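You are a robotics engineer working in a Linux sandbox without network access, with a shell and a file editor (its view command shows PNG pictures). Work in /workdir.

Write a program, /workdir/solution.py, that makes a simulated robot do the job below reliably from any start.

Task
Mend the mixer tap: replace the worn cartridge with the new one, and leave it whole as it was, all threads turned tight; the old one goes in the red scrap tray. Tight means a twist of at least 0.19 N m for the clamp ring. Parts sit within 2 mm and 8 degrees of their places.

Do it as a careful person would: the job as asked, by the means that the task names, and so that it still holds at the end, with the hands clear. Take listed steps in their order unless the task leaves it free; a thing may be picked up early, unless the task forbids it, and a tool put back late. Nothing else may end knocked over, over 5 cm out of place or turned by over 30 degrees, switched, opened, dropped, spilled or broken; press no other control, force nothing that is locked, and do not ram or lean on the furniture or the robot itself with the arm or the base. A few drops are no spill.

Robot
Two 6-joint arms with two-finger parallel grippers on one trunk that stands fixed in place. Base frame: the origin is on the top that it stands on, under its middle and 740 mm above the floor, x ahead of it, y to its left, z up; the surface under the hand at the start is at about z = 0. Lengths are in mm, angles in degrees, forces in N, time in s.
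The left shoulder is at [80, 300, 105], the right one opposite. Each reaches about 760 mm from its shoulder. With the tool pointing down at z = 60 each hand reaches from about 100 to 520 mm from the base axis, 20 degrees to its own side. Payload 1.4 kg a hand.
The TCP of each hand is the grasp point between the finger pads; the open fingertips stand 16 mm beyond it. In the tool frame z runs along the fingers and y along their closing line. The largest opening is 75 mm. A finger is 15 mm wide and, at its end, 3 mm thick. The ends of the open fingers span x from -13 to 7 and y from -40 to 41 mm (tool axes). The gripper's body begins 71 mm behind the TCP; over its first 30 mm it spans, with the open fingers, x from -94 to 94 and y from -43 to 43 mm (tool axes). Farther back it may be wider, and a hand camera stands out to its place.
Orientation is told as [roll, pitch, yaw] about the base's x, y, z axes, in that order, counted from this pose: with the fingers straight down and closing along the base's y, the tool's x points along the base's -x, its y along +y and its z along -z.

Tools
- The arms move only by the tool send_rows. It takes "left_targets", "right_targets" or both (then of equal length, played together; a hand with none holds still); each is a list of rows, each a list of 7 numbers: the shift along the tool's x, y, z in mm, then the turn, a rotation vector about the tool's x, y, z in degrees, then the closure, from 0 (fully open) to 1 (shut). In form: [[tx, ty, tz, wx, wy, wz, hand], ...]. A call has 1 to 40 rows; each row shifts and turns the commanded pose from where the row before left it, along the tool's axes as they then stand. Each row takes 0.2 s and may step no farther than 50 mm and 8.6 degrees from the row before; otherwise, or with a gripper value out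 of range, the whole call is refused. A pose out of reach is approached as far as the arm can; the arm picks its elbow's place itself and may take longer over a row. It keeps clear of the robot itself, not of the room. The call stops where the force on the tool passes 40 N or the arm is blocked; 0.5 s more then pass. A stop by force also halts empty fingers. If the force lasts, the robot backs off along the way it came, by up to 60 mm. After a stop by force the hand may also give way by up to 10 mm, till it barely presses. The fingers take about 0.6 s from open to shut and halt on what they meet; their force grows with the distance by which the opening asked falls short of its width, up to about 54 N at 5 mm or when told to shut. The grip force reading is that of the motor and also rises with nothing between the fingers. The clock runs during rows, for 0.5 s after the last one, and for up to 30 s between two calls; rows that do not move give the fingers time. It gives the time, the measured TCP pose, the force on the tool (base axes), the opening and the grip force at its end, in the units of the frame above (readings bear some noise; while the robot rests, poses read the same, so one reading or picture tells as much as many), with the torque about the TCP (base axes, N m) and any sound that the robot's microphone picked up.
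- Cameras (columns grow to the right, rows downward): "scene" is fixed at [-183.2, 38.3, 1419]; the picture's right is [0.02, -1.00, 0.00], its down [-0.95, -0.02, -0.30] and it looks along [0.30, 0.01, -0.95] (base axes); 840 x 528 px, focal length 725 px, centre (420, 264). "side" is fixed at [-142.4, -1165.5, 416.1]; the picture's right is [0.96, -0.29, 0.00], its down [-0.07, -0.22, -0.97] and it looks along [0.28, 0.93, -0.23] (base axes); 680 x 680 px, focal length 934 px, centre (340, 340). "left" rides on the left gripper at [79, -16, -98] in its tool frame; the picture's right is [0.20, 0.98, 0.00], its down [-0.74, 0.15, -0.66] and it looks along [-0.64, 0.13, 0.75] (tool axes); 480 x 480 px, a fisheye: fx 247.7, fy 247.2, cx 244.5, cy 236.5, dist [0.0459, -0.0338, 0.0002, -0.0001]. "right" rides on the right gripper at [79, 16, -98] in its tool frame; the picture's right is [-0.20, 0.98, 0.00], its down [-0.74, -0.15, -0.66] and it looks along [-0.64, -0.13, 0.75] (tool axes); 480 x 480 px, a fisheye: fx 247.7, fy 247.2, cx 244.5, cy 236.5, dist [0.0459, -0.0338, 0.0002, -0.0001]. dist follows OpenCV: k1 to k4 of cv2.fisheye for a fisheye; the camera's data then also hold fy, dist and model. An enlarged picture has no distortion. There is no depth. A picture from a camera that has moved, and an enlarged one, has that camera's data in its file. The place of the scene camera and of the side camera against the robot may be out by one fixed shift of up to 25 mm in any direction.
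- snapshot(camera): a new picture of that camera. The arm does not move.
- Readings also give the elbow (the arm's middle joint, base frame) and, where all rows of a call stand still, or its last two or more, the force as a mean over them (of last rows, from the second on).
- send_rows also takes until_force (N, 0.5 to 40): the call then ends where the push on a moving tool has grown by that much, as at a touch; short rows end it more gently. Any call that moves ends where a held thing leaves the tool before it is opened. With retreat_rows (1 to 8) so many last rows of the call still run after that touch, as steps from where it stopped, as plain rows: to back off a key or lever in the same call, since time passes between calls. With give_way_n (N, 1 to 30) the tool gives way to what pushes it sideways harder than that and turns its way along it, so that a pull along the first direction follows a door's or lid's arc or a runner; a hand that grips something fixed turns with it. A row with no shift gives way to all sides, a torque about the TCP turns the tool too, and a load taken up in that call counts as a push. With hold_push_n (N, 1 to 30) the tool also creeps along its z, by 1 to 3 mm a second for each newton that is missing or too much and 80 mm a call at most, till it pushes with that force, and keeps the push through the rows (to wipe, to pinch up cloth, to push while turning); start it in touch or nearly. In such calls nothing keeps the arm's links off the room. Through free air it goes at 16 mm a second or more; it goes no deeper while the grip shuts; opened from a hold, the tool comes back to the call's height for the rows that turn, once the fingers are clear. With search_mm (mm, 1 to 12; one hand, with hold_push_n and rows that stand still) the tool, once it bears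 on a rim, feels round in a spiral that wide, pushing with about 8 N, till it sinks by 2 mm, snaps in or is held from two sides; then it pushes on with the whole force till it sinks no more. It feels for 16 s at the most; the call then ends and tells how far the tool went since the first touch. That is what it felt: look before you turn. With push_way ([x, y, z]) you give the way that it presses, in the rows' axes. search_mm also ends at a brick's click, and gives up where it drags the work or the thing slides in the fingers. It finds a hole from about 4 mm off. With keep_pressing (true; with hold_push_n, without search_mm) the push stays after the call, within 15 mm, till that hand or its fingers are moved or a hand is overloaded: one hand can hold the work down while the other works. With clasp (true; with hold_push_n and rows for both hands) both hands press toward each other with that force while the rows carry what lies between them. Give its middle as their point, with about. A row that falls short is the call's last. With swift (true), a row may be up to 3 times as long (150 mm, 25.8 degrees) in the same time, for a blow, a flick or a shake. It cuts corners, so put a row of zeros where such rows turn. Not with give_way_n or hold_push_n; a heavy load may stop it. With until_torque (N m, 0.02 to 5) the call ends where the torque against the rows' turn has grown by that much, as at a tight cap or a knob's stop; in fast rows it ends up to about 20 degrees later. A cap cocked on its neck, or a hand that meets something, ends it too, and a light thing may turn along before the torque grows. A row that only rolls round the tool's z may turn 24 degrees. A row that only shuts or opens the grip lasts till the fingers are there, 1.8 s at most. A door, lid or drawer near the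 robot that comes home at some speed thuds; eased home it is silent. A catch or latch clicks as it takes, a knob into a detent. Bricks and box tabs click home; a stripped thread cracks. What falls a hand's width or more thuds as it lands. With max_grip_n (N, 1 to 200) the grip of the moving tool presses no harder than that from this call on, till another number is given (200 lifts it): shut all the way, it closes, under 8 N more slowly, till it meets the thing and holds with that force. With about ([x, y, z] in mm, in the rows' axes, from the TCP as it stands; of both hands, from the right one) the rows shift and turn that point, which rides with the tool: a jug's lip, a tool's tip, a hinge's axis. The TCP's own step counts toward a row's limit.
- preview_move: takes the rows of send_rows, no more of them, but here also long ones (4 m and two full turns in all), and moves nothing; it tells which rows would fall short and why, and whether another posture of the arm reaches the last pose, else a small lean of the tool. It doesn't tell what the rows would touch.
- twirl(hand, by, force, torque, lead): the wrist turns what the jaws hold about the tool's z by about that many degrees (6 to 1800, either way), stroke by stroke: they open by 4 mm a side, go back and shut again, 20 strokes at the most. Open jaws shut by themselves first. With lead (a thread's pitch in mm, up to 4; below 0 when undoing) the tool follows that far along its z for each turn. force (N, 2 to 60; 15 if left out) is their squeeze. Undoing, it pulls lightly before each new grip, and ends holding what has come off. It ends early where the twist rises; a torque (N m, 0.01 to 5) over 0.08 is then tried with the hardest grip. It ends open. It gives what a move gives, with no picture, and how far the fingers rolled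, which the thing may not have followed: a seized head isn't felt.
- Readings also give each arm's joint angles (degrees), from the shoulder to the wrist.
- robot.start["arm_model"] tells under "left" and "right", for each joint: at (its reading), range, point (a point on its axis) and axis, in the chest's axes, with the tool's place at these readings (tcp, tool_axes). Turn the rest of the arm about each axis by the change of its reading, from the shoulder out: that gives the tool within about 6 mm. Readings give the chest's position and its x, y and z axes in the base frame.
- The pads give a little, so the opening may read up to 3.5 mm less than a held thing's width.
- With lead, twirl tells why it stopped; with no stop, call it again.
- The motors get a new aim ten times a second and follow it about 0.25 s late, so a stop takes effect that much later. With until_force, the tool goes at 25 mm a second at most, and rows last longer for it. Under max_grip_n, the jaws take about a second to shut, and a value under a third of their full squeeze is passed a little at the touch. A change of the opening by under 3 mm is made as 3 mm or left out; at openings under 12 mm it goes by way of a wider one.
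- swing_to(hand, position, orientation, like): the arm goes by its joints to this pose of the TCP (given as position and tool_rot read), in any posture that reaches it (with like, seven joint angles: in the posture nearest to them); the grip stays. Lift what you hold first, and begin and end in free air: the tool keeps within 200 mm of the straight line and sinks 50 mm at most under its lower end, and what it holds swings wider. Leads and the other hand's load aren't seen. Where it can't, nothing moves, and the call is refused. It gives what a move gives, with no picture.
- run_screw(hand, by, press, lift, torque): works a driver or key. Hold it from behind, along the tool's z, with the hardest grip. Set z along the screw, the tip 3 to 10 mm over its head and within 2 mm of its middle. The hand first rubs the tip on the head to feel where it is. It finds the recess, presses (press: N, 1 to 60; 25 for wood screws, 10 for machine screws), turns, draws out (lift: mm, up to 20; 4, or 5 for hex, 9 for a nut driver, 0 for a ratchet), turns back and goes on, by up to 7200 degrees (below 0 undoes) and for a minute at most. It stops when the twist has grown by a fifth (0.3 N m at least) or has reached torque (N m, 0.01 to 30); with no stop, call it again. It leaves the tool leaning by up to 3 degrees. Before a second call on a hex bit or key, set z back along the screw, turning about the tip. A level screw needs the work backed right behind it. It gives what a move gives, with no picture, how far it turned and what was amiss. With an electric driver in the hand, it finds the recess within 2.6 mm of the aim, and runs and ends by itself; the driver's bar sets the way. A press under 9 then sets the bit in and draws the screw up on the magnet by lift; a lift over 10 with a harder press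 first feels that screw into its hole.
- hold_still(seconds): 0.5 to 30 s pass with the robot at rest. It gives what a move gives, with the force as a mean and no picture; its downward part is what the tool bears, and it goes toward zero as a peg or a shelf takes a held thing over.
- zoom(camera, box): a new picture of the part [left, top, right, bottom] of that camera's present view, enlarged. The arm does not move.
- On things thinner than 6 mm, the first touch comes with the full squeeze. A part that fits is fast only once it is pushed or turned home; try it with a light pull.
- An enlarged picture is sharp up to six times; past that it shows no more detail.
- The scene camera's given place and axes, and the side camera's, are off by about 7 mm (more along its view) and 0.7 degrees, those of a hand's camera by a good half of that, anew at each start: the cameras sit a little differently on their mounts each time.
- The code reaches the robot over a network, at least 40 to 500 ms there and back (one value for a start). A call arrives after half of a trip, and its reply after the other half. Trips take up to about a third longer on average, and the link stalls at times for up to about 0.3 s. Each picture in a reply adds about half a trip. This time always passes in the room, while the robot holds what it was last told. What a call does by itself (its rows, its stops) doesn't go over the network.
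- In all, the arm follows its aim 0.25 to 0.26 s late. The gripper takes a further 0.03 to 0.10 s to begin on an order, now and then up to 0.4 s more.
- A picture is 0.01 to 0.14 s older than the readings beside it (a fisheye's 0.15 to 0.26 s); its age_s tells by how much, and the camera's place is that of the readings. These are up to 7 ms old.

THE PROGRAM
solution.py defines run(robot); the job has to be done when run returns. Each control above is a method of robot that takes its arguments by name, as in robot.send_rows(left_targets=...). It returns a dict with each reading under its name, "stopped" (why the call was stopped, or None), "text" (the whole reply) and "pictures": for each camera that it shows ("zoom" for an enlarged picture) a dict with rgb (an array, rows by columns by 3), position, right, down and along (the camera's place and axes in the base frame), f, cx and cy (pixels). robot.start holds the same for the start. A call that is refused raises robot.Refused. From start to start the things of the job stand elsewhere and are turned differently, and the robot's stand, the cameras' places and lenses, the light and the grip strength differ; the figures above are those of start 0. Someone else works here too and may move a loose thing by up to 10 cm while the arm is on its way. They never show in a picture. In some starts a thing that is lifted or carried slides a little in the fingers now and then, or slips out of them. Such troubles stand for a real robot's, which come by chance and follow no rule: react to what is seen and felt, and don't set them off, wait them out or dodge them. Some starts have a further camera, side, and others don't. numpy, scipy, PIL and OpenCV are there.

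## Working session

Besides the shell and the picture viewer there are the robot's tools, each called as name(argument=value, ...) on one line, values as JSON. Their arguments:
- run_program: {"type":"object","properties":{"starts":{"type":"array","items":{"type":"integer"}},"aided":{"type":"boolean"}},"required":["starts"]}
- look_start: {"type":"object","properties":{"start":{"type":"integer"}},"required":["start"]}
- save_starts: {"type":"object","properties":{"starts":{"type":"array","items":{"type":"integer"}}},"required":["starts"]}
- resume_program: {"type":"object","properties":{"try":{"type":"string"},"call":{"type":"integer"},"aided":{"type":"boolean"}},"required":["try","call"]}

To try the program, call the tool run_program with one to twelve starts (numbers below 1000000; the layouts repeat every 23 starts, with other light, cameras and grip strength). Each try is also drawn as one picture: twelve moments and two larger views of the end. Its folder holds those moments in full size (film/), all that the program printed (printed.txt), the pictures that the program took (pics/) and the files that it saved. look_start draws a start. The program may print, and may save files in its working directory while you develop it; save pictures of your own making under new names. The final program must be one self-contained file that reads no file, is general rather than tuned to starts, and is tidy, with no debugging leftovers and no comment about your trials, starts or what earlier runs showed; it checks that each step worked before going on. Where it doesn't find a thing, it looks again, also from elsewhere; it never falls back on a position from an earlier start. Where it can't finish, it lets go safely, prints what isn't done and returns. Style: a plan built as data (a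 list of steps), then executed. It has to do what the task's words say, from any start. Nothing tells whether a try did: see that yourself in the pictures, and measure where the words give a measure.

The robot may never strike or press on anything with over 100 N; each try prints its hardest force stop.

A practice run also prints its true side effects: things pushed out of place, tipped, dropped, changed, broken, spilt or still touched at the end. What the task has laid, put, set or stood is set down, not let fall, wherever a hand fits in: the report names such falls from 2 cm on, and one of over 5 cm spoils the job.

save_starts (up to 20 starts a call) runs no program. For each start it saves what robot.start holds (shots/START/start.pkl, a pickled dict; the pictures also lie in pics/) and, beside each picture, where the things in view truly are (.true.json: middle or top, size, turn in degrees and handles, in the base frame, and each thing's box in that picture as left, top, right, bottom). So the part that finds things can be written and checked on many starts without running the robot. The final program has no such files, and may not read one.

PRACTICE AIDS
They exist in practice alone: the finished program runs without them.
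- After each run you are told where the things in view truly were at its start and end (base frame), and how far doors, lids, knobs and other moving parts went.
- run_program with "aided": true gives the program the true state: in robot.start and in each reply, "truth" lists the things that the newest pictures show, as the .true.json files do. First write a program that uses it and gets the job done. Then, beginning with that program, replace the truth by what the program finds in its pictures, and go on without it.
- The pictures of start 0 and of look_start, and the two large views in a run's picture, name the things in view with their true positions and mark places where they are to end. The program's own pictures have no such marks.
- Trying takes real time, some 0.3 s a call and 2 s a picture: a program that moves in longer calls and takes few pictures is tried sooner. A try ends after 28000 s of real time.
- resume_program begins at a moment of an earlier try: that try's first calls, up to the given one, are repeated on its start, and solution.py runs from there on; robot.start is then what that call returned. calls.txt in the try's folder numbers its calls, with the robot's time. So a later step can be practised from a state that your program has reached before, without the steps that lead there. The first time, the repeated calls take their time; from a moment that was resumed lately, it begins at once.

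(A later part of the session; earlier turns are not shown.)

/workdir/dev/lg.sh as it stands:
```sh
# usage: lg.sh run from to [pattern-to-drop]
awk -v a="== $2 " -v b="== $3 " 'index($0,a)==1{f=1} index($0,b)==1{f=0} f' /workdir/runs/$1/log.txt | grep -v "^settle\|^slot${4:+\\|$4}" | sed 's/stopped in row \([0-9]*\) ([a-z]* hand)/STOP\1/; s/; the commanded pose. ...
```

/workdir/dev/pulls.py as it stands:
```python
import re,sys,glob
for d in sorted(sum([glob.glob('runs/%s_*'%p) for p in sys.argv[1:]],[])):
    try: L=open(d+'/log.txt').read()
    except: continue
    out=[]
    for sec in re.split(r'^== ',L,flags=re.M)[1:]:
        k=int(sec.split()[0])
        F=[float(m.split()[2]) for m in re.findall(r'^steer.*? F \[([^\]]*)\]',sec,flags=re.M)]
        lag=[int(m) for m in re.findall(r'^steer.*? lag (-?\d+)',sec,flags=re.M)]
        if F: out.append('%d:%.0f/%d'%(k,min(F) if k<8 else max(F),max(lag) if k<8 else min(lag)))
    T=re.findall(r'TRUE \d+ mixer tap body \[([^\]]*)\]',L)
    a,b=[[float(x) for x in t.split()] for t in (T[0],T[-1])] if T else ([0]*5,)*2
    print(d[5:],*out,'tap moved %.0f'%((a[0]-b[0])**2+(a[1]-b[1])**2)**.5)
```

run_program(starts=[0,1,4,6,7,20], aided=true)

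```text
start 0: the program ran to its end; ended at 1140 s after 566 calls; force stops 0; side effects: none; picture: runs/032_start0/film.png
truly, at the start (base frame, mm): mixer tap body middle [343.0, -104.0, 58.0], turned -99.0 degrees; new cartridge middle [141.0, -197.0, 30.0], turned 145.0 degrees; dome cover middle [370.0, -108.0, 113.0], turned -99.0 degrees; tap lever middle [343.0, -104.0, 146.0], turned -99.0 degrees; scrap top [331.0, -265.0, 12.0], turned 91.0 degrees; red scrap tray middle [331.0, -265.0, 22.0], turned 91.0 degrees; mixer tap board middle [330.0, -120.0, 12.0], turned -90.0 degrees; mixer tap leaflet middle [639.0, 257.0, 133.0], turned -90.0 degrees; green t-shirt middle [361.0, -602.0, 32.0], its own corners (two of the hem, then the upper outer ends) [[365.0, -681.0, 1.0], [357.0, -609.0, 1.0], [459.0, -553.0, 1.0], [284.0, -657.0, 1.0]], the middle of its top edge [383.0, -518.0, 5.0], 20% lying open
truly, at the end (base frame, mm): mixer tap body middle [344.0, -103.0, 58.0], turned -99.0 degrees; new cartridge middle [371.0, -108.0, 116.0], turned -98.0 degrees; dome cover middle [371.0, -108.0, 113.0], turned -99.0 degrees; tap lever middle [344.0, -103.0, 146.0], turned -99.0 degrees; worn cartridge middle [335.0, -267.0, 42.0], turned -89.0 degrees; scrap top [333.0, -265.0, 12.0], turned 91.0 degrees; mixer tap leaflet middle [639.0, 257.0, 133.0], turned -90.0 degrees; green t-shirt middle [361.0, -602.0, 32.0], its own corners (two of the hem, then the upper outer ends) [[365.0, -681.0, 1.0], [357.0, -609.0, 1.0], [459.0, -553.0, 1.0], [284.0, -657.0, 1.0]], the middle of its top edge [383.0, -518.0, 5.0], 20% lying open; mixer tap board middle [330.0, -120.0, 12.0], turned -90.0 degrees
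The tap is mended and the worn cartridge is in the scrap tray.

start 1: the program ran to its end; ended at 1136 s after 532 calls; force stops 0; side effects: none; picture: runs/032_start1/film.png
truly, at the start (base frame, mm): mixer tap body middle [288.0, -99.0, 58.0], turned -113.0 degrees; new cartridge middle [250.0, -369.0, 38.0], turned 150.0 degrees; dome cover middle [313.0, -110.0, 113.0], turned -113.0 degrees; tap lever middle [288.0, -99.0, 146.0], turned -113.0 degrees; scrap top [332.0, -273.0, 12.0], turned 170.0 degrees; red scrap tray middle [332.0, -273.0, 22.0], turned 170.0 degrees; mixer tap board middle [337.0, -162.0, 12.0], turned -90.0 degrees; mixer tap leaflet middle [613.0, 204.0, 133.0], turned -92.0 degrees; green t-shirt middle [361.0, -652.0, 32.0], its own corners (two of the hem, then the upper outer ends) [[365.0, -731.0, 1.0], [357.0, -659.0, 1.0], [459.0, -603.0, 1.0], [284.0, -707.0, 1.0]], the middle of its top edge [383.0, -568.0, 5.0], 20% lying open
truly, at the end (base frame, mm): mixer tap body middle [290.0, -100.0, 58.0], turned -112.0 degrees; new cartridge middle [316.0, -110.0, 116.0], turned -112.0 degrees; dome cover middle [316.0, -110.0, 113.0], turned -128.0 degrees; tap lever middle [290.0, -100.0, 146.0], turned -112.0 degrees; worn cartridge middle [339.0, -273.0, 42.0], turned -175.0 degrees; scrap top [334.0, -273.0, 12.0], turned 170.0 degrees; mixer tap leaflet middle [613.0, 204.0, 133.0], turned -92.0 degrees; green t-shirt middle [361.0, -652.0, 32.0], its own corners (two of the hem, then the upper outer ends) [[365.0, -731.0, 1.0], [357.0, -659.0, 1.0], [459.0, -603.0, 1.0], [284.0, -707.0, 1.0]], the middle of its top edge [383.0, -568.0, 5.0], 20% lying open
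truly, parts that move: fold-out airer turns from 0 (shut) to 90 (open) degrees: 0 at the start, 0 to 0 on the way, 0 at the end
The tap is mended and the worn cartridge is in the scrap tray.

start 4: the program ran to its end; ended at 486 s after 245 calls; force stops 0; side effects: mt ring is still touched; picture: runs/032_start4/film.png
truly, at the start (base frame, mm): mixer tap body middle [293.0, -97.0, 58.0], turned -95.0 degrees; new cartridge middle [155.0, -119.0, 30.0], turned -138.0 degrees; dome cover middle [320.0, -100.0, 113.0], turned -95.0 degrees; tap lever middle [293.0, -97.0, 146.0], turned -95.0 degrees; scrap top [322.0, -288.0, 12.0], turned 48.0 degrees; red scrap tray middle [322.0, -288.0, 22.0], turned 48.0 degrees; mixer tap board middle [338.0, -143.0, 12.0], turned -90.0 degrees; mixer tap leaflet middle [624.0, 261.0, 133.0], turned -92.0 degrees; green t-shirt middle [361.0, -602.0, 32.0], its own corners (two of the hem, then the upper outer ends) [[365.0, -681.0, 1.0], [357.0, -609.0, 1.0], [459.0, -553.0, 1.0], [284.0, -657.0, 1.0]], the middle of its top edge [383.0, -518.0, 5.0], 20% lying open; water purifier board middle [310.0, -30.0, -168.0], turned -90.0 degrees; cotton buds box middle [205.0, 228.0, -276.0], turned 90.0 degrees
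truly, at the end (base frame, mm): mixer tap body middle [294.0, -97.0, 58.0], turned -95.0 degrees; new cartridge middle [155.0, -119.0, 30.0], turned -138.0 degrees; clamp ring middle [245.0, -219.0, 41.0], turned -92.0 degrees; dome cover middle [340.0, 65.0, 25.0], turned -82.0 degrees; tap lever middle [216.0, 47.0, 23.0], turned -44.0 degrees; worn cartridge middle [322.0, -99.0, 116.0], turned -95.0 degrees; scrap top [322.0, -288.0, 12.0], turned 48.0 degrees; red scrap tray middle [322.0, -288.0, 22.0], turned 48.0 degrees; mixer tap board middle [339.0, -143.0, 12.0], turned -90.0 degrees; mixer tap leaflet middle [624.0, 261.0, 133.0], turned -92.0 degrees; water purifier board middle [310.0, -30.0, -168.0], turned -90.0 degrees; packing board middle [310.0, -30.0, -296.0], turned 90.0 degrees; green t-shirt middle [361.0, -602.0, 32.0], its own corners (two of the hem, then the upper outer ends) [[365.0, -681.0, 1.0], [357.0, -609.0, 1.0], [459.0, -553.0, 1.0], [284.0, -657.0, 1.0]], the middle of its top edge [383.0, -518.0, 5.0], 20% lying open; cotton buds box middle [205.0, 228.0, -276.0], turned 90.0 degrees
TROUBLE 6_0 it found no way there; nothing moved
TROUBLE 6_1 it found no way there; nothing moved
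Could not take the clamp ring off: it found no way there; nothing moved.
Not done: take the clamp ring off; put the worn cartridge in the scrap tray; put the new cartridge in; set the clamp ring on; tighten the clamp ring; put the dome cover on; put the lever on; move the hand clear.

start 6: the program ran to its end; ended at 1007 s after 547 calls; force stops 0; side effects: none; picture: runs/032_start6/film.png
truly, at the start (base frame, mm): mixer tap body middle [277.0, -82.0, 58.0], turned -92.0 degrees; new cartridge middle [283.0, -274.0, 38.0], turned 109.0 degrees; dome cover middle [305.0, -83.0, 113.0], turned -92.0 degrees; tap lever middle [277.0, -82.0, 146.0], turned -92.0 degrees; scrap top [368.0, -332.0, 12.0], turned -89.0 degrees; red scrap tray middle [368.0, -332.0, 22.0], turned -89.0 degrees; mixer tap board middle [324.0, -137.0, 12.0], turned -89.0 degrees; mixer tap leaflet middle [626.0, 265.0, 133.0], turned -89.0 degrees; green t-shirt middle [361.0, -602.0, 32.0], its own corners (two of the hem, then the upper outer ends) [[365.0, -681.0, 1.0], [357.0, -609.0, 1.0], [459.0, -553.0, 1.0], [284.0, -657.0, 1.0]], the middle of its top edge [383.0, -518.0, 5.0], 20% lying open
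truly, at the end (base frame, mm): mixer tap body middle [278.0, -82.0, 58.0], turned -92.0 degrees; new cartridge middle [306.0, -83.0, 116.0], turned 88.0 degrees; dome cover middle [306.0, -83.0, 113.0], turned -92.0 degrees; tap lever middle [278.0, -82.0, 146.0], turned -92.0 degrees; worn cartridge middle [373.0, -333.0, 42.0], turned -104.0 degrees; scrap top [371.0, -332.0, 12.0], turned -89.0 degrees; mixer tap leaflet middle [626.0, 265.0, 133.0], turned -89.0 degrees; green t-shirt middle [361.0, -602.0, 32.0], its own corners (two of the hem, then the upper outer ends) [[365.0, -681.0, 1.0], [357.0, -609.0, 1.0], [459.0, -553.0, 1.0], [284.0, -657.0, 1.0]], the middle of its top edge [383.0, -518.0, 5.0], 20% lying open
TROUBLE 9_0 the clamp ring is not where it was
The tap is mended and the worn cartridge is in the scrap tray.

start 7: the program ran to its end; ended at 1188 s after 562 calls; force stops 0; side effects: none; picture: runs/032_start7/film.png
truly, at the start (base frame, mm): mixer tap body middle [322.0, -148.0, 58.0], turned -92.0 degrees; new cartridge middle [249.0, -277.0, 38.0], turned 145.0 degrees; dome cover middle [350.0, -149.0, 113.0], turned -92.0 degrees; tap lever middle [322.0, -148.0, 146.0], turned -92.0 degrees; scrap top [349.0, -368.0, 12.0], turned -87.0 degrees; red scrap tray middle [349.0, -368.0, 22.0], turned -87.0 degrees; mixer tap board middle [298.0, -175.0, 12.0], turned -87.0 degrees; mixer tap leaflet middle [634.0, 157.0, 133.0], turned -89.0 degrees; green t-shirt middle [361.0, -702.0, 32.0], its own corners (two of the hem, then the upper outer ends) [[365.0, -781.0, 1.0], [357.0, -709.0, 1.0], [459.0, -653.0, 1.0], [284.0, -757.0, 1.0]], the middle of its top edge [383.0, -618.0, 5.0], 20% lying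 open
truly, at the end (base frame, mm): mixer tap body middle [324.0, -148.0, 58.0], turned -92.0 degrees; new cartridge middle [351.0, -149.0, 116.0], turned 88.0 degrees; dome cover middle [351.0, -149.0, 113.0], turned -31.0 degrees; tap lever middle [324.0, -148.0, 146.0], turned -92.0 degrees; worn cartridge middle [358.0, -372.0, 42.0], turned -102.0 degrees; scrap top [354.0, -369.0, 12.0], turned -87.0 degrees; mixer tap leaflet middle [634.0, 157.0, 133.0], turned -89.0 degrees; green t-shirt middle [361.0, -702.0, 32.0], its own corners (two of the hem, then the upper outer ends) [[365.0, -781.0, 1.0], [357.0, -709.0, 1.0], [459.0, -653.0, 1.0], [284.0, -757.0, 1.0]], the middle of its top edge [383.0, -618.0, 5.0], 20% lying open
TROUBLE 11_0 the dome cover is not where it was
The tap is mended and the worn cartridge is in the scrap tray.

start 20: the program ran to its end; ended at 989 s after 528 calls; force stops 0; side effects: none; picture: runs/032_start20/film.png
truly, at the start (base frame, mm): mixer tap body middle [245.0, -172.0, 58.0], turned -114.0 degrees; new cartridge middle [178.0, -388.0, 38.0], turned -162.0 degrees; dome cover middle [270.0, -183.0, 113.0], turned -114.0 degrees; tap lever middle [245.0, -172.0, 146.0], turned -114.0 degrees; scrap top [331.0, -406.0, 12.0], turned -98.0 degrees; mixer tap board middle [320.0, -207.0, 12.0], turned -98.0 degrees; red scrap tray middle [331.0, -406.0, 22.0], turned -98.0 degrees; mixer tap leaflet middle [635.0, 155.0, 133.0], turned -90.0 degrees; green t-shirt middle [361.0, -702.0, 32.0], its own corners (two of the hem, then the upper outer ends) [[365.0, -781.0, 1.0], [357.0, -709.0, 1.0], [459.0, -653.0, 1.0], [284.0, -757.0, 1.0]], the middle of its top edge [383.0, -618.0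, 5.0], 20% lying open
truly, at the end (base frame, mm): mixer tap body middle [246.0, -173.0, 58.0], turned -114.0 degrees; new cartridge middle [271.0, -184.0, 116.0], turned -114.0 degrees; dome cover middle [271.0, -184.0, 113.0], turned -111.0 degrees; tap lever middle [246.0, -173.0, 146.0], turned -114.0 degrees; worn cartridge middle [337.0, -410.0, 42.0], turned 157.0 degrees; scrap top [336.0, -408.0, 12.0], turned -98.0 degrees; mixer tap leaflet middle [635.0, 155.0, 133.0], turned -90.0 degrees; green t-shirt middle [361.0, -702.0, 32.0], its own corners (two of the hem, then the upper outer ends) [[365.0, -781.0, 1.0], [357.0, -709.0, 1.0], [459.0, -653.0, 1.0], [284.0, -757.0, 1.0]], the middle of its top edge [383.0, -618.0, 5.0], 20% lying open; red scrap tray middle [336.0, -408.0, 22.0], turned -98.0 degrees
truly, parts that move: fold-out airer turns from 0 (shut) to 90 (open) degrees: 0 at the start, 0 to 0 on the way, 0 at the end
The tap is mended and the worn cartridge is in the scrap tray.
```

```bash
cd /workdir; sh dev/lg.sh 032_start4 6 7 | cut -c1-170 | tail -32; python3 dev/pulls.py 032; sh dev/lg.sh 032_start1 7 8 | grep steer | cut -c1-130
```

```text
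TROUBLE 6_19 it found no way there; nothing moved call 209
trouble [238.6 -221.4 50.3] F [1.5 1.8 -0.9] T [-0.02, 0.05, 0.03] w 42.6 53.9 right hand out of reach, approached as far as the arm can: row 22 (row 
TROUBLE 6_20 it found no way there; nothing moved call 209
trouble [238.6 -221.4 50.3] F [1.5 1.8 -0.9] T [-0.02, 0.05, 0.03] w 42.6 53.9 right hand out of reach, approached as far as the arm can: row 22 (row 
TROUBLE 6_21 it found no way there; nothing moved call 210
trouble [238.4 -221.7 49.3] F [0.6 1.4 0.1] T [-0.02, -0.01, 0.03] w 42.6 53.5 right hand out of reach, approached as far as the arm can: row 1 (row 1
TROUBLE 6_22 it found no way there; nothing moved call 210
trouble [238.4 -221.7 49.3] F [0.6 1.4 0.1] T [-0.02, -0.01, 0.03] w 42.6 53.5 right hand out of reach, approached as far as the arm can: row 1 (row 1
TROUBLE 6_23 it found no way there; nothing moved call 210
trouble [238.4 -221.7 49.3] F [0.6 1.4 0.1] T [-0.02, -0.01, 0.03] w 42.6 53.5 right hand out of reach, approached as far as the arm can: row 1 (row 1
TROUBLE 6_24 it found no way there; nothing moved call 210
trouble [238.4 -221.7 49.3] F [0.6 1.4 0.1] T [-0.02, -0.01, 0.03] w 42.6 53.5 right hand out of reach, approached as far as the arm can: row 1 (row 1
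TROUBLE 6_25 it found no way there; nothing moved call 210
trouble [238.4 -221.7 49.3] F [0.6 1.4 0.1] T [-0.02, -0.01, 0.03] w 42.6 53.5 right hand out of reach, approached as far as the arm can: row 1 (row 1
TROUBLE 6_26 it found no way there; nothing moved call 210
trouble [238.4 -221.7 49.3] F [0.6 1.4 0.1] T [-0.02, -0.01, 0.03] w 42.6 53.5 right hand out of reach, approached as far as the arm can: row 1 (row 1
TROUBLE 6_27 it found no way there; nothing moved call 210
trouble [238.4 -221.7 49.3] F [0.6 1.4 0.1] T [-0.02, -0.01, 0.03] w 42.6 53.5 right hand out of reach, approached as far as the arm can: row 1 (row 1
TROUBLE 6_28 it found no way there; nothing moved call 210
trouble [238.4 -221.7 49.3] F [0.6 1.4 0.1] T [-0.02, -0.01, 0.03] w 42.6 53.5 right hand out of reach, approached as far as the arm can: row 1 (row 1
TROUBLE 6_29 it found no way there; nothing moved call 210
trouble [238.4 -221.7 49.3] F [0.6 1.4 0.1] T [-0.02, -0.01, 0.03] w 42.6 53.5 right hand out of reach, approached as far as the arm can: row 1 (row 1
TROUBLE 6_30 it found no way there; nothing moved call 210
trouble [238.4 -221.7 49.3] F [0.6 1.4 0.1] T [-0.02, -0.01, 0.03] w 42.6 53.5 right hand out of reach, approached as far as the arm can: row 1 (row 1
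TROUBLE 6_31 it found no way there; nothing moved call 210
trouble [238.4 -221.7 49.3] F [0.6 1.4 0.1] T [-0.02, -0.01, 0.03] w 42.6 53.5 right hand out of reach, approached as far as the arm can: row 1 (row 1
TROUBLE 6_32 it found no way there; nothing moved call 210
trouble [238.4 -221.7 49.3] F [0.6 1.4 0.1] T [-0.02, -0.01, 0.03] w 42.6 53.5 right hand out of reach, approached as far as the arm can: row 1 (row 1
TROUBLE 6_33 it found no way there; nothing moved call 210
trouble [238.4 -221.7 49.3] F [0.6 1.4 0.1] T [-0.02, -0.01, 0.03] w 42.6 53.5 right hand out of reach, approached as far as the arm can: row 1 (row 1
TROUBLE 6_34 it found no way there; nothing moved call 210
trouble [238.4 -221.7 49.3] F [0.6 1.4 0.1] T [-0.02, -0.01, 0.03] w 42.6 53.5 right hand out of reach, approached as far as the arm can: row 1 (row 1
032_start0 3:-7/8 4:-2/3 6:-3/7 7:-12/36 8:16/-35 9:9/-24 11:12/-31 12:16/-38 tap moved 0
032_start1 3:-12/22 4:-7/8 6:-3/7 7:-17/58 8:15/-27 9:8/-14 11:13/-25 12:16/-36 tap moved 0
032_start20 3:-5/8 4:-7/8 6:-3/6 7:-11/39 8:16/-21 9:9/-10 11:13/-16 12:18/-27 tap moved 0
032_start4 3:-7/8 4:-7/8 6:-3/5 tap moved 0
032_start6 3:-6/8 4:-2/3 6:-3/4 7:-16/65 8:15/-29 9:9/-16 11:17/-33 12:13/-32 tap moved 0
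032_start7 3:-7/11 4:-2/6 6:-3/7 7:-15/50 8:15/-32 9:8/-16 11:15/-27 12:15/-36 tap moved 0
steer [0.3 0.1 78.4] [0.1 -0.4 -0.1] lag 7 [314.8 -115.4 149.1] F [-0.8 -0.2 -7. ] T [0.09, 0.03, 0.1] w 8.3 50.2 
steer [1. 0.1 78.7] [0.7 -1.1 -0.2] lag 15 [315. -114.6 149.6] F [1.4 0.8 -9.5] T [0.12, -0.04, 0.11] w 8.3 49.9 
steer strain [0.8 -0.1 79.2] [0.8 -1.1 -0.2] lag 22 [315.3 -114.4 150.1] F [0.5 1.5 -12.3] T [0.07, -0.02, 0.09] w 8.1 49.6 
steer strain [0.3 0. 79.7] [0.8 -1.1 -0.1] lag 30 [315.6 -114.7 150.6] F [0.2 0.9 -13.4] T [0.06, -0.01, 0.1] w 8.1 50.1 
steer strain [0.5 -0.6 80.3] [0.9 -0.9 -0.1] lag 38 [315.5 -113.8 151.2] F [0.5 -0.1 -16.6] T [0.02, -0.08, 0.07] w 8.1 50.4 
steer strain [0.3 -0.7 82. ] [0.8 -0.8 -0.2] lag 45 [315.6 -113.9 152.8] F [2.1 0.5 -15.4] T [0.0, 0.02, 0.08] w 8.1 50.1 
steer strain [0.4 -0.5 84.3] [0.6 -0.7 0. ] lag 52 [315.3 -114.2 155.1] F [0.5 0.5 -16.8] T [-0.01, -0.04, 0.02] w 8.1 50.1 
steer strain [0.1 -1.3 88.4] [0.3 -0.3 -0. ] lag 58 [315.3 -114. 159.1] F [0.2 -1.4 -16.3] T [-0.05, 0.05, 0.06] w 8.1 49.7 
steer strain [-20.4 -39. 151.6] [-8.5 11.6 -0.9] lag 8 [335.7 -96.5 218.7] F [-0.2 -0.8 -1.8] T [-0.06, 0.02, 0.01] w 8.1 50.3 
```

```bash
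cd /workdir && wc -l src/* && ls runs | tail -20
```

```text
   86 src/10_geometry.py
  132 src/20_shapes.py
  143 src/25_parts.py
  232 src/30_fit.py
  274 src/40_arm.py
  219 src/50_bench.py
  261 src/55_look.py
  143 src/58_grips.py
  421 src/60_job.py
 1911 total
026_start14
026_start3
026_start5
026_start7
027_start7
028_start7
029_start0
029_start1
029_start14
029_start16
029_start19
029_start3
030_start1
031_start1
032_start0
032_start1
032_start20
032_start4
032_start6
032_start7
```

```bash
cd /workdir && cat src/40_arm.py
```

```text
# ---------------------------------------------------------------- one arm

DOWN = np.diag([-1.0, 1.0, -1.0])
HAND = Pose((1.3, 0.9, -3.7))           # the fingers' frame in the TCP's
PINCH = np.array([-4.0, 0.0, 10.0])     # the spot between the pads that holds a part
FULL_OPENING = 75.0
OUT_OF_REACH = "a pose is out of reach"


def attitude(azimuth, tilt):
    """The tool with its closing line level and its fingers tilted from straight down toward the azimuth."""
    return turn(Z * azimuth) @ turn(Y * -tilt) @ DOWN


def pinching(point, R):
    return Pose(point - R @ PINCH, R)


class Kinematics:
    JOINTS = [0, 1, 3, 4, 5, 6]

    def __init__(self, start, side):
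        model = start["arm_model"][side]
        chest = Pose(start["chest position"], np.array(start["chest axes"]).T)
        self.rest, self.limits, points, axes = (np.array(model[k])[self.JOINTS] for k in ("at", "range", "point", "axis"))
        self.points, self.axes = chest(points), unit(axes @ chest.R.T)
        self.tool = chest * Pose(model["tcp"], Rotation.from_matrix(np.array(model["tool_axes"]).T).as_matrix()) * HAND
        self.foot = self.points[0] * (1, 1, 0)

    def chain(self, q):
        """The hand's pose, and each joint's place and axis."""
        link, points, axes = Pose(), [], []
        for point, axis, R in zip(self.points, self.axes, turn(self.axes * (q - self.rest)[:, None])):
            points.append(link(point))
            axes.append(link.R @ axis)
            link = link * Pose(point - R @ point, R)
        return link * self.tool, np.array(points), np.array(axes)

    def solve(self, pose):
        """Joint angles for a pose, and whether they reach it."""
        azimuth = bearing(pose.p - self.foot)
        spin = wrap(bearing(pose.R[:, 1]) - 90 - azimuth)
        q = np.array([azimuth * self.axes[0, 2], 0, 105, 60, 90, spin * np.sign(self.axes[5, 2])])
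        for _ in range(25):
            tool, points, axes = self.chain(q)
            miss = tool.twist_to(pose)
            if np.abs(miss).max() < 0.02:
                return q, True
            rate = np.r_[np.cross(axes, tool.p - points).T * np.pi / 180, axes.T]
            step = np.linalg.solve(rate.T @ rate + 1e-3 * np.eye(6), rate.T @ miss)
            q = q + step * min(1.0, 25 / np.abs(step).max())
        return q, False


class Arm:
    """Moves one hand and takes its pictures, allowing for the errors of its joints and its camera."""
    SHAKE = (4.0, -3.2, 2.5, -1.9, 1.3, -0.8, 0.4, 0.0)
    OFFSET_DOUBT = (0.4, 0.6, 0.8, 3.0, 3.0, 4.0)
    SOFTNESS = (1, 1, 1, 8, 8, 8)   # of the joints, relative to each other

    def __init__(self, robot, side):
        self.robot, self.side = robot, side
        self.joints = Kinematics(robot.start, side)
        self.closure = 0.0
        self.offsets, self.drift = np.zeros(6), np.zeros(3)
        self.sag = np.zeros(6)   # by how much the joints come to rest short of their aim
        self.mount, self.snapped = Pose(), False
        self.take(robot.start)
        self.home, self.aim, self.aim_known = self.angles, self.angles, False
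        self.lens = robot.start["pictures"][side]
        self.camera = self.read.inv * camera_pose(self.lens)

    def listen(self, reply):
        self.snapped |= any(line.startswith("heard") and "snap" in line for line in reply["text"].splitlines())
        return reply

    def take(self, reply):
        self.reply = self.listen(reply)
        R = Rotation.from_euler("xyz", self.reading("tool_rot"), degrees=True).as_matrix()
        self.width = float(self.reading("grip_width"))
        self.note(Pose(self.reading("position"), R @ DOWN) * HAND)

    def note(self, read):
        """Keep the hand's pose as read, the joint angles for it, and where the hand then truly is."""
        self.read, self.angles = read, self.joints.solve(read)[0]
        self.tool = self.pose_at(self.angles)

    def reading(self, name):
        return np.array(self.reply[f"{self.side}_{name}"], float)

    def azimuth(self, point):
        return bearing(point - self.joints.foot)

    def pose_at(self, angles):
        return self.joints.chain(angles + self.offsets)[0].shifted(self.drift)

    def solve(self, pose):
        """The joint readings at a pose, and by how many degrees they keep from their ends (below 0: out of reach)."""
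        q, reached = self.joints.solve(pose.shifted(-self.drift))
        q, limits = q - self.offsets, self.joints.limits
        return q, float(np.minimum(q - limits[:, 0], limits[:, 1] - q).min()) if reached else -90.0

    def angles_for(self, pose):
        return self.solve(pose)[0] + self.sag

    def margin(self, pose):
        return self.solve(pose)[1]

    def lifted(self, pose, level):
        """The pose raised to a level, and leant outward as far as the wrist needs there."""
        axis = np.cross(heading(self.azimuth(pose.p)), Z)
        poses = (pose.nudged(np.r_[0, 0, level - pose.p[2], axis * lean]) for lean in range(0, 60, 3))
        return next((p for p in poses if self.margin(p) > 2), pose)

    def learn(self, sightings, guess):
        """Find the joints' offsets from (angles, pose in the hand's frame) of one upright thing of known height.

        Gives the thing's pose and the worst misfit."""
        def drift(x):
            return self.joints.chain(self.home)[0].p - self.joints.chain(self.home + x[:6])[0].p + Z * x[8]

        def thing(x):
            return guess.nudged(np.r_[x[6:8], 0, 0, 0, x[9]])

        def misses(x):
            target = thing(x).shifted(-drift(x))
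            seen = np.array([target.twist_to(self.joints.chain(q + x[:6])[0] * pose) for q, pose in sightings])
            return np.r_[np.ravel(seen / (0.5, 0.5, 0.5, 0.2, 0.2, 0.3)), x / (*self.OFFSET_DOUBT, 40, 40, 3, 30)]

        best = least_squares(misses, np.zeros(10), loss="soft_l1")
        self.offsets, self.drift = best.x[:6], drift(best.x)
        self.note(self.read)
        return thing(best.x), float(np.abs(best.fun[:-10]).max())

    # ---- moving

    @property
    def goal(self):
        return self.pose_at(self.aim - self.sag)

    def rows(self, path):
        poses = [self.joints.chain(q)[0] * HAND.inv for q in (self.aim, *path)]
        rows = []
        for a, b in zip(poses, poses[1:]):
            twist = a.twist_to(b)
            n = int(1 + max(np.linalg.norm(twist[:3]) / 45, np.linalg.norm(twist[3:]) / 8.4))
            for k in range(n):
                step = a.nudged(twist * k / n).inv * a.nudged(twist * (k + 1) / n)
                rows.append([float(v) for v in (*step.p, *rotvec(step.R), self.closure)])
        return rows

    def play(self, path, shake=False, **options):
        """Command the joints through these angles; tells why the move ended early, if it did."""
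        rows = self.rows(path + (self.shaken(self.pose_at(path[-1] - self.sag)) if shake else path[-1:]))
        for first in range(0, len(rows), 40):
            self.take(self.robot.send_rows(**{f"{self.side}_targets": rows[first:first + 40]}, **options))
            stopped = self.reply["stopped"] or ("hand out of reach" in self.reply["text"] and OUT_OF_REACH)
            if stopped:
                self.aim, self.aim_known = self.angles, False
                return stopped
        self.aim = path[-1]
        if shake:
            self.sag = np.clip(0.2 * self.sag + 0.8 * (self.aim - self.angles), -1.5, 1.5)
        return None

    def reaches(self, *poses):
        """Whether the arm can take up these poses without meeting the robot itself."""
        route = [self.angles_for(pose) for pose in poses]
        tcps = [self.joints.chain(q)[0] * HAND.inv for q in (*np.linspace(self.aim, route[0], 5), *route[1:])]
        steps = [a.inv * b for a, b in zip(tcps, tcps[1:])]
        rows = [[float(v) for v in (*step.p, *rotvec(step.R), self.closure)] for step in steps]
        return "would meet" not in self.robot.preview_move(**{f"{self.side}_targets": rows})["text"]

    def reset_aim(self):
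        """Rows count from the commanded pose, which a stop leaves unknown: command an absolute one. Needs free air."""
        tcp = self.read * HAND.inv
        aim, attitude_now = self.angles, Rotation.from_matrix(tcp.R @ DOWN).as_euler("xyz", degrees=True)
        self.take(self.robot.swing_to(hand=self.side, position=tcp.p.tolist(), orientation=attitude_now.tolist(),
                                      like=self.reading("joint angles").tolist()))
        self.aim, self.aim_known = aim, not self.reply["stopped"]

    def shaken(self, pose):
        """A dying shake about a pose, which frees the joints from their friction."""
        way = turn(Z * self.azimuth(pose.p)) @ np.array([1.0, 0.5, 0.6])
        return [self.angles_for(pose.nudged(np.r_[way, 0, 0, 0.15] * a)) for a in self.SHAKE]

    def follow(self, poses, **options):
        return self.play([*map(self.angles_for, poses)], **options)

    def line(self, goal, pace=12.0, **options):
        """Go straight to a pose, by so many mm a row."""
        start = self.goal
        twist = start.twist_to(goal)
        n = int(1 + max(np.linalg.norm(twist[:3]) / pace, np.linalg.norm(twist[3:]) / 4))
        return self.follow([start.nudged(twist * k / n) for k in range(1, n + 1)], **options)

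    def strain(self, by):
        """Aim a held hand higher by so many mm, in the way that the soft joints turn into a force straight up."""
        tool, points, axes = self.joints.chain(self.angles + self.offsets)
        levers = np.cross(axes, tool(PINCH) - points)[:, 2]
        give = levers * self.SOFTNESS
        return self.play([self.aim + np.degrees(give / (levers @ give)) * by * share for share in (0.33, 0.67, 1)])

    def swing(self, route, pace):
        """The joint angles of a gentle move through these joint angles, by about so many mm a row."""
        path = [self.aim]
        for b in route:
            a = path[-1]
            n = int(1 + max(np.linalg.norm(self.pose_at(b).p - self.pose_at(a).p) / pace, np.abs(b - a).sum() / 7))
            share = np.linspace(0, 1, n + 1)[1:]
            path += [a + (b - a) * s for s in 0.35 * (1 - np.cos(np.pi * share)) + 0.3 * share]
        return path

    def grip(self, opening):
        self.closure = float(np.clip(1 - opening / FULL_OPENING, 0, 1))
        self.play([self.aim] * 2)

    def balls(self, width):
        """Balls (x, y, z, radius) that cover the hand and its camera at an opening."""
        camera, finger = self.camera.p, []
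        for z in (16, 3, -10, -20, -30, -45, -60):
            far, near, face, back = (np.interp(z, *np.array(FINGER).T[[0, k]]) for k in (1, 2, 3, 4))
            finger += [(x, side * (width / 2 + (face + back) / 2), z, max(1.5, (back - face) / 2))
                       for x in np.linspace(far, near, 2 + int((near - far) / 14)) for side in (1, -1)]
        return np.array(finger + [(-25, side * 22, -82, 24) for side in (1, -1)]
                        + [(-44, 0, -90, 42), (-82, 0, -80, 32), (-44, 0, -150, 45), (40, camera[1] / 2, -112, 16),
                           (*(camera + (6, 0, -8)), 18)])

    # ---- looking

    def view_of(self, picture):
        """A picture with its camera put where it is believed to be now."""
        camera = self.tool * self.mount.inv * self.camera
        return View({**picture, "position": camera.p, **dict(zip(CAMERA_AXES, camera.R.T))})

    def fresh_view(self, picture):
        self.note(camera_pose(picture) * self.camera.inv)
        return self.view_of(picture)

    def snapshot(self):
        return self.fresh_view(self.listen(self.robot.snapshot(camera=self.side))["pictures"][self.side])

    def zoom(self, centre, radius):
        """An enlarged picture of a ball."""
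        box = frame(self.view_of(self.lens), centre, radius)
        return self.fresh_view(self.listen(self.robot.zoom(camera=self.side, box=box))["pictures"]["zoom"])

    def fingers(self):
        return Placed(fingers(self.width), self.tool)


class Overhead:
    """The fixed camera over the table; shift is by how much its given place is out."""

    def __init__(self, robot):
        self.robot, self.shift = robot, np.zeros(3)

    def snapshot(self):
        return View(self.robot.snapshot(camera="scene")["pictures"]["scene"], self.shift)

    def zoom(self, centre, radius):
        whole = View(self.robot.start["pictures"]["scene"], self.shift)
        if 2 * radius * whole.scale(centre) > 0.8 * whole.size.min():
            return self.snapshot()
        return View(self.robot.zoom(camera="scene", box=frame(whole, centre, radius))["pictures"]["zoom"], self.shift)


def frame(view, centre, radius):
    """The box in a view around a ball."""
    half = np.clip(radius * view.scale(centre), view.size.min() / 14, view.size.min() / 2 - 1)
    middle = np.clip(view.pixel(centre), half, view.size - half)
    return [int(v) for v in (*(middle - half), *(middle + half))]
```

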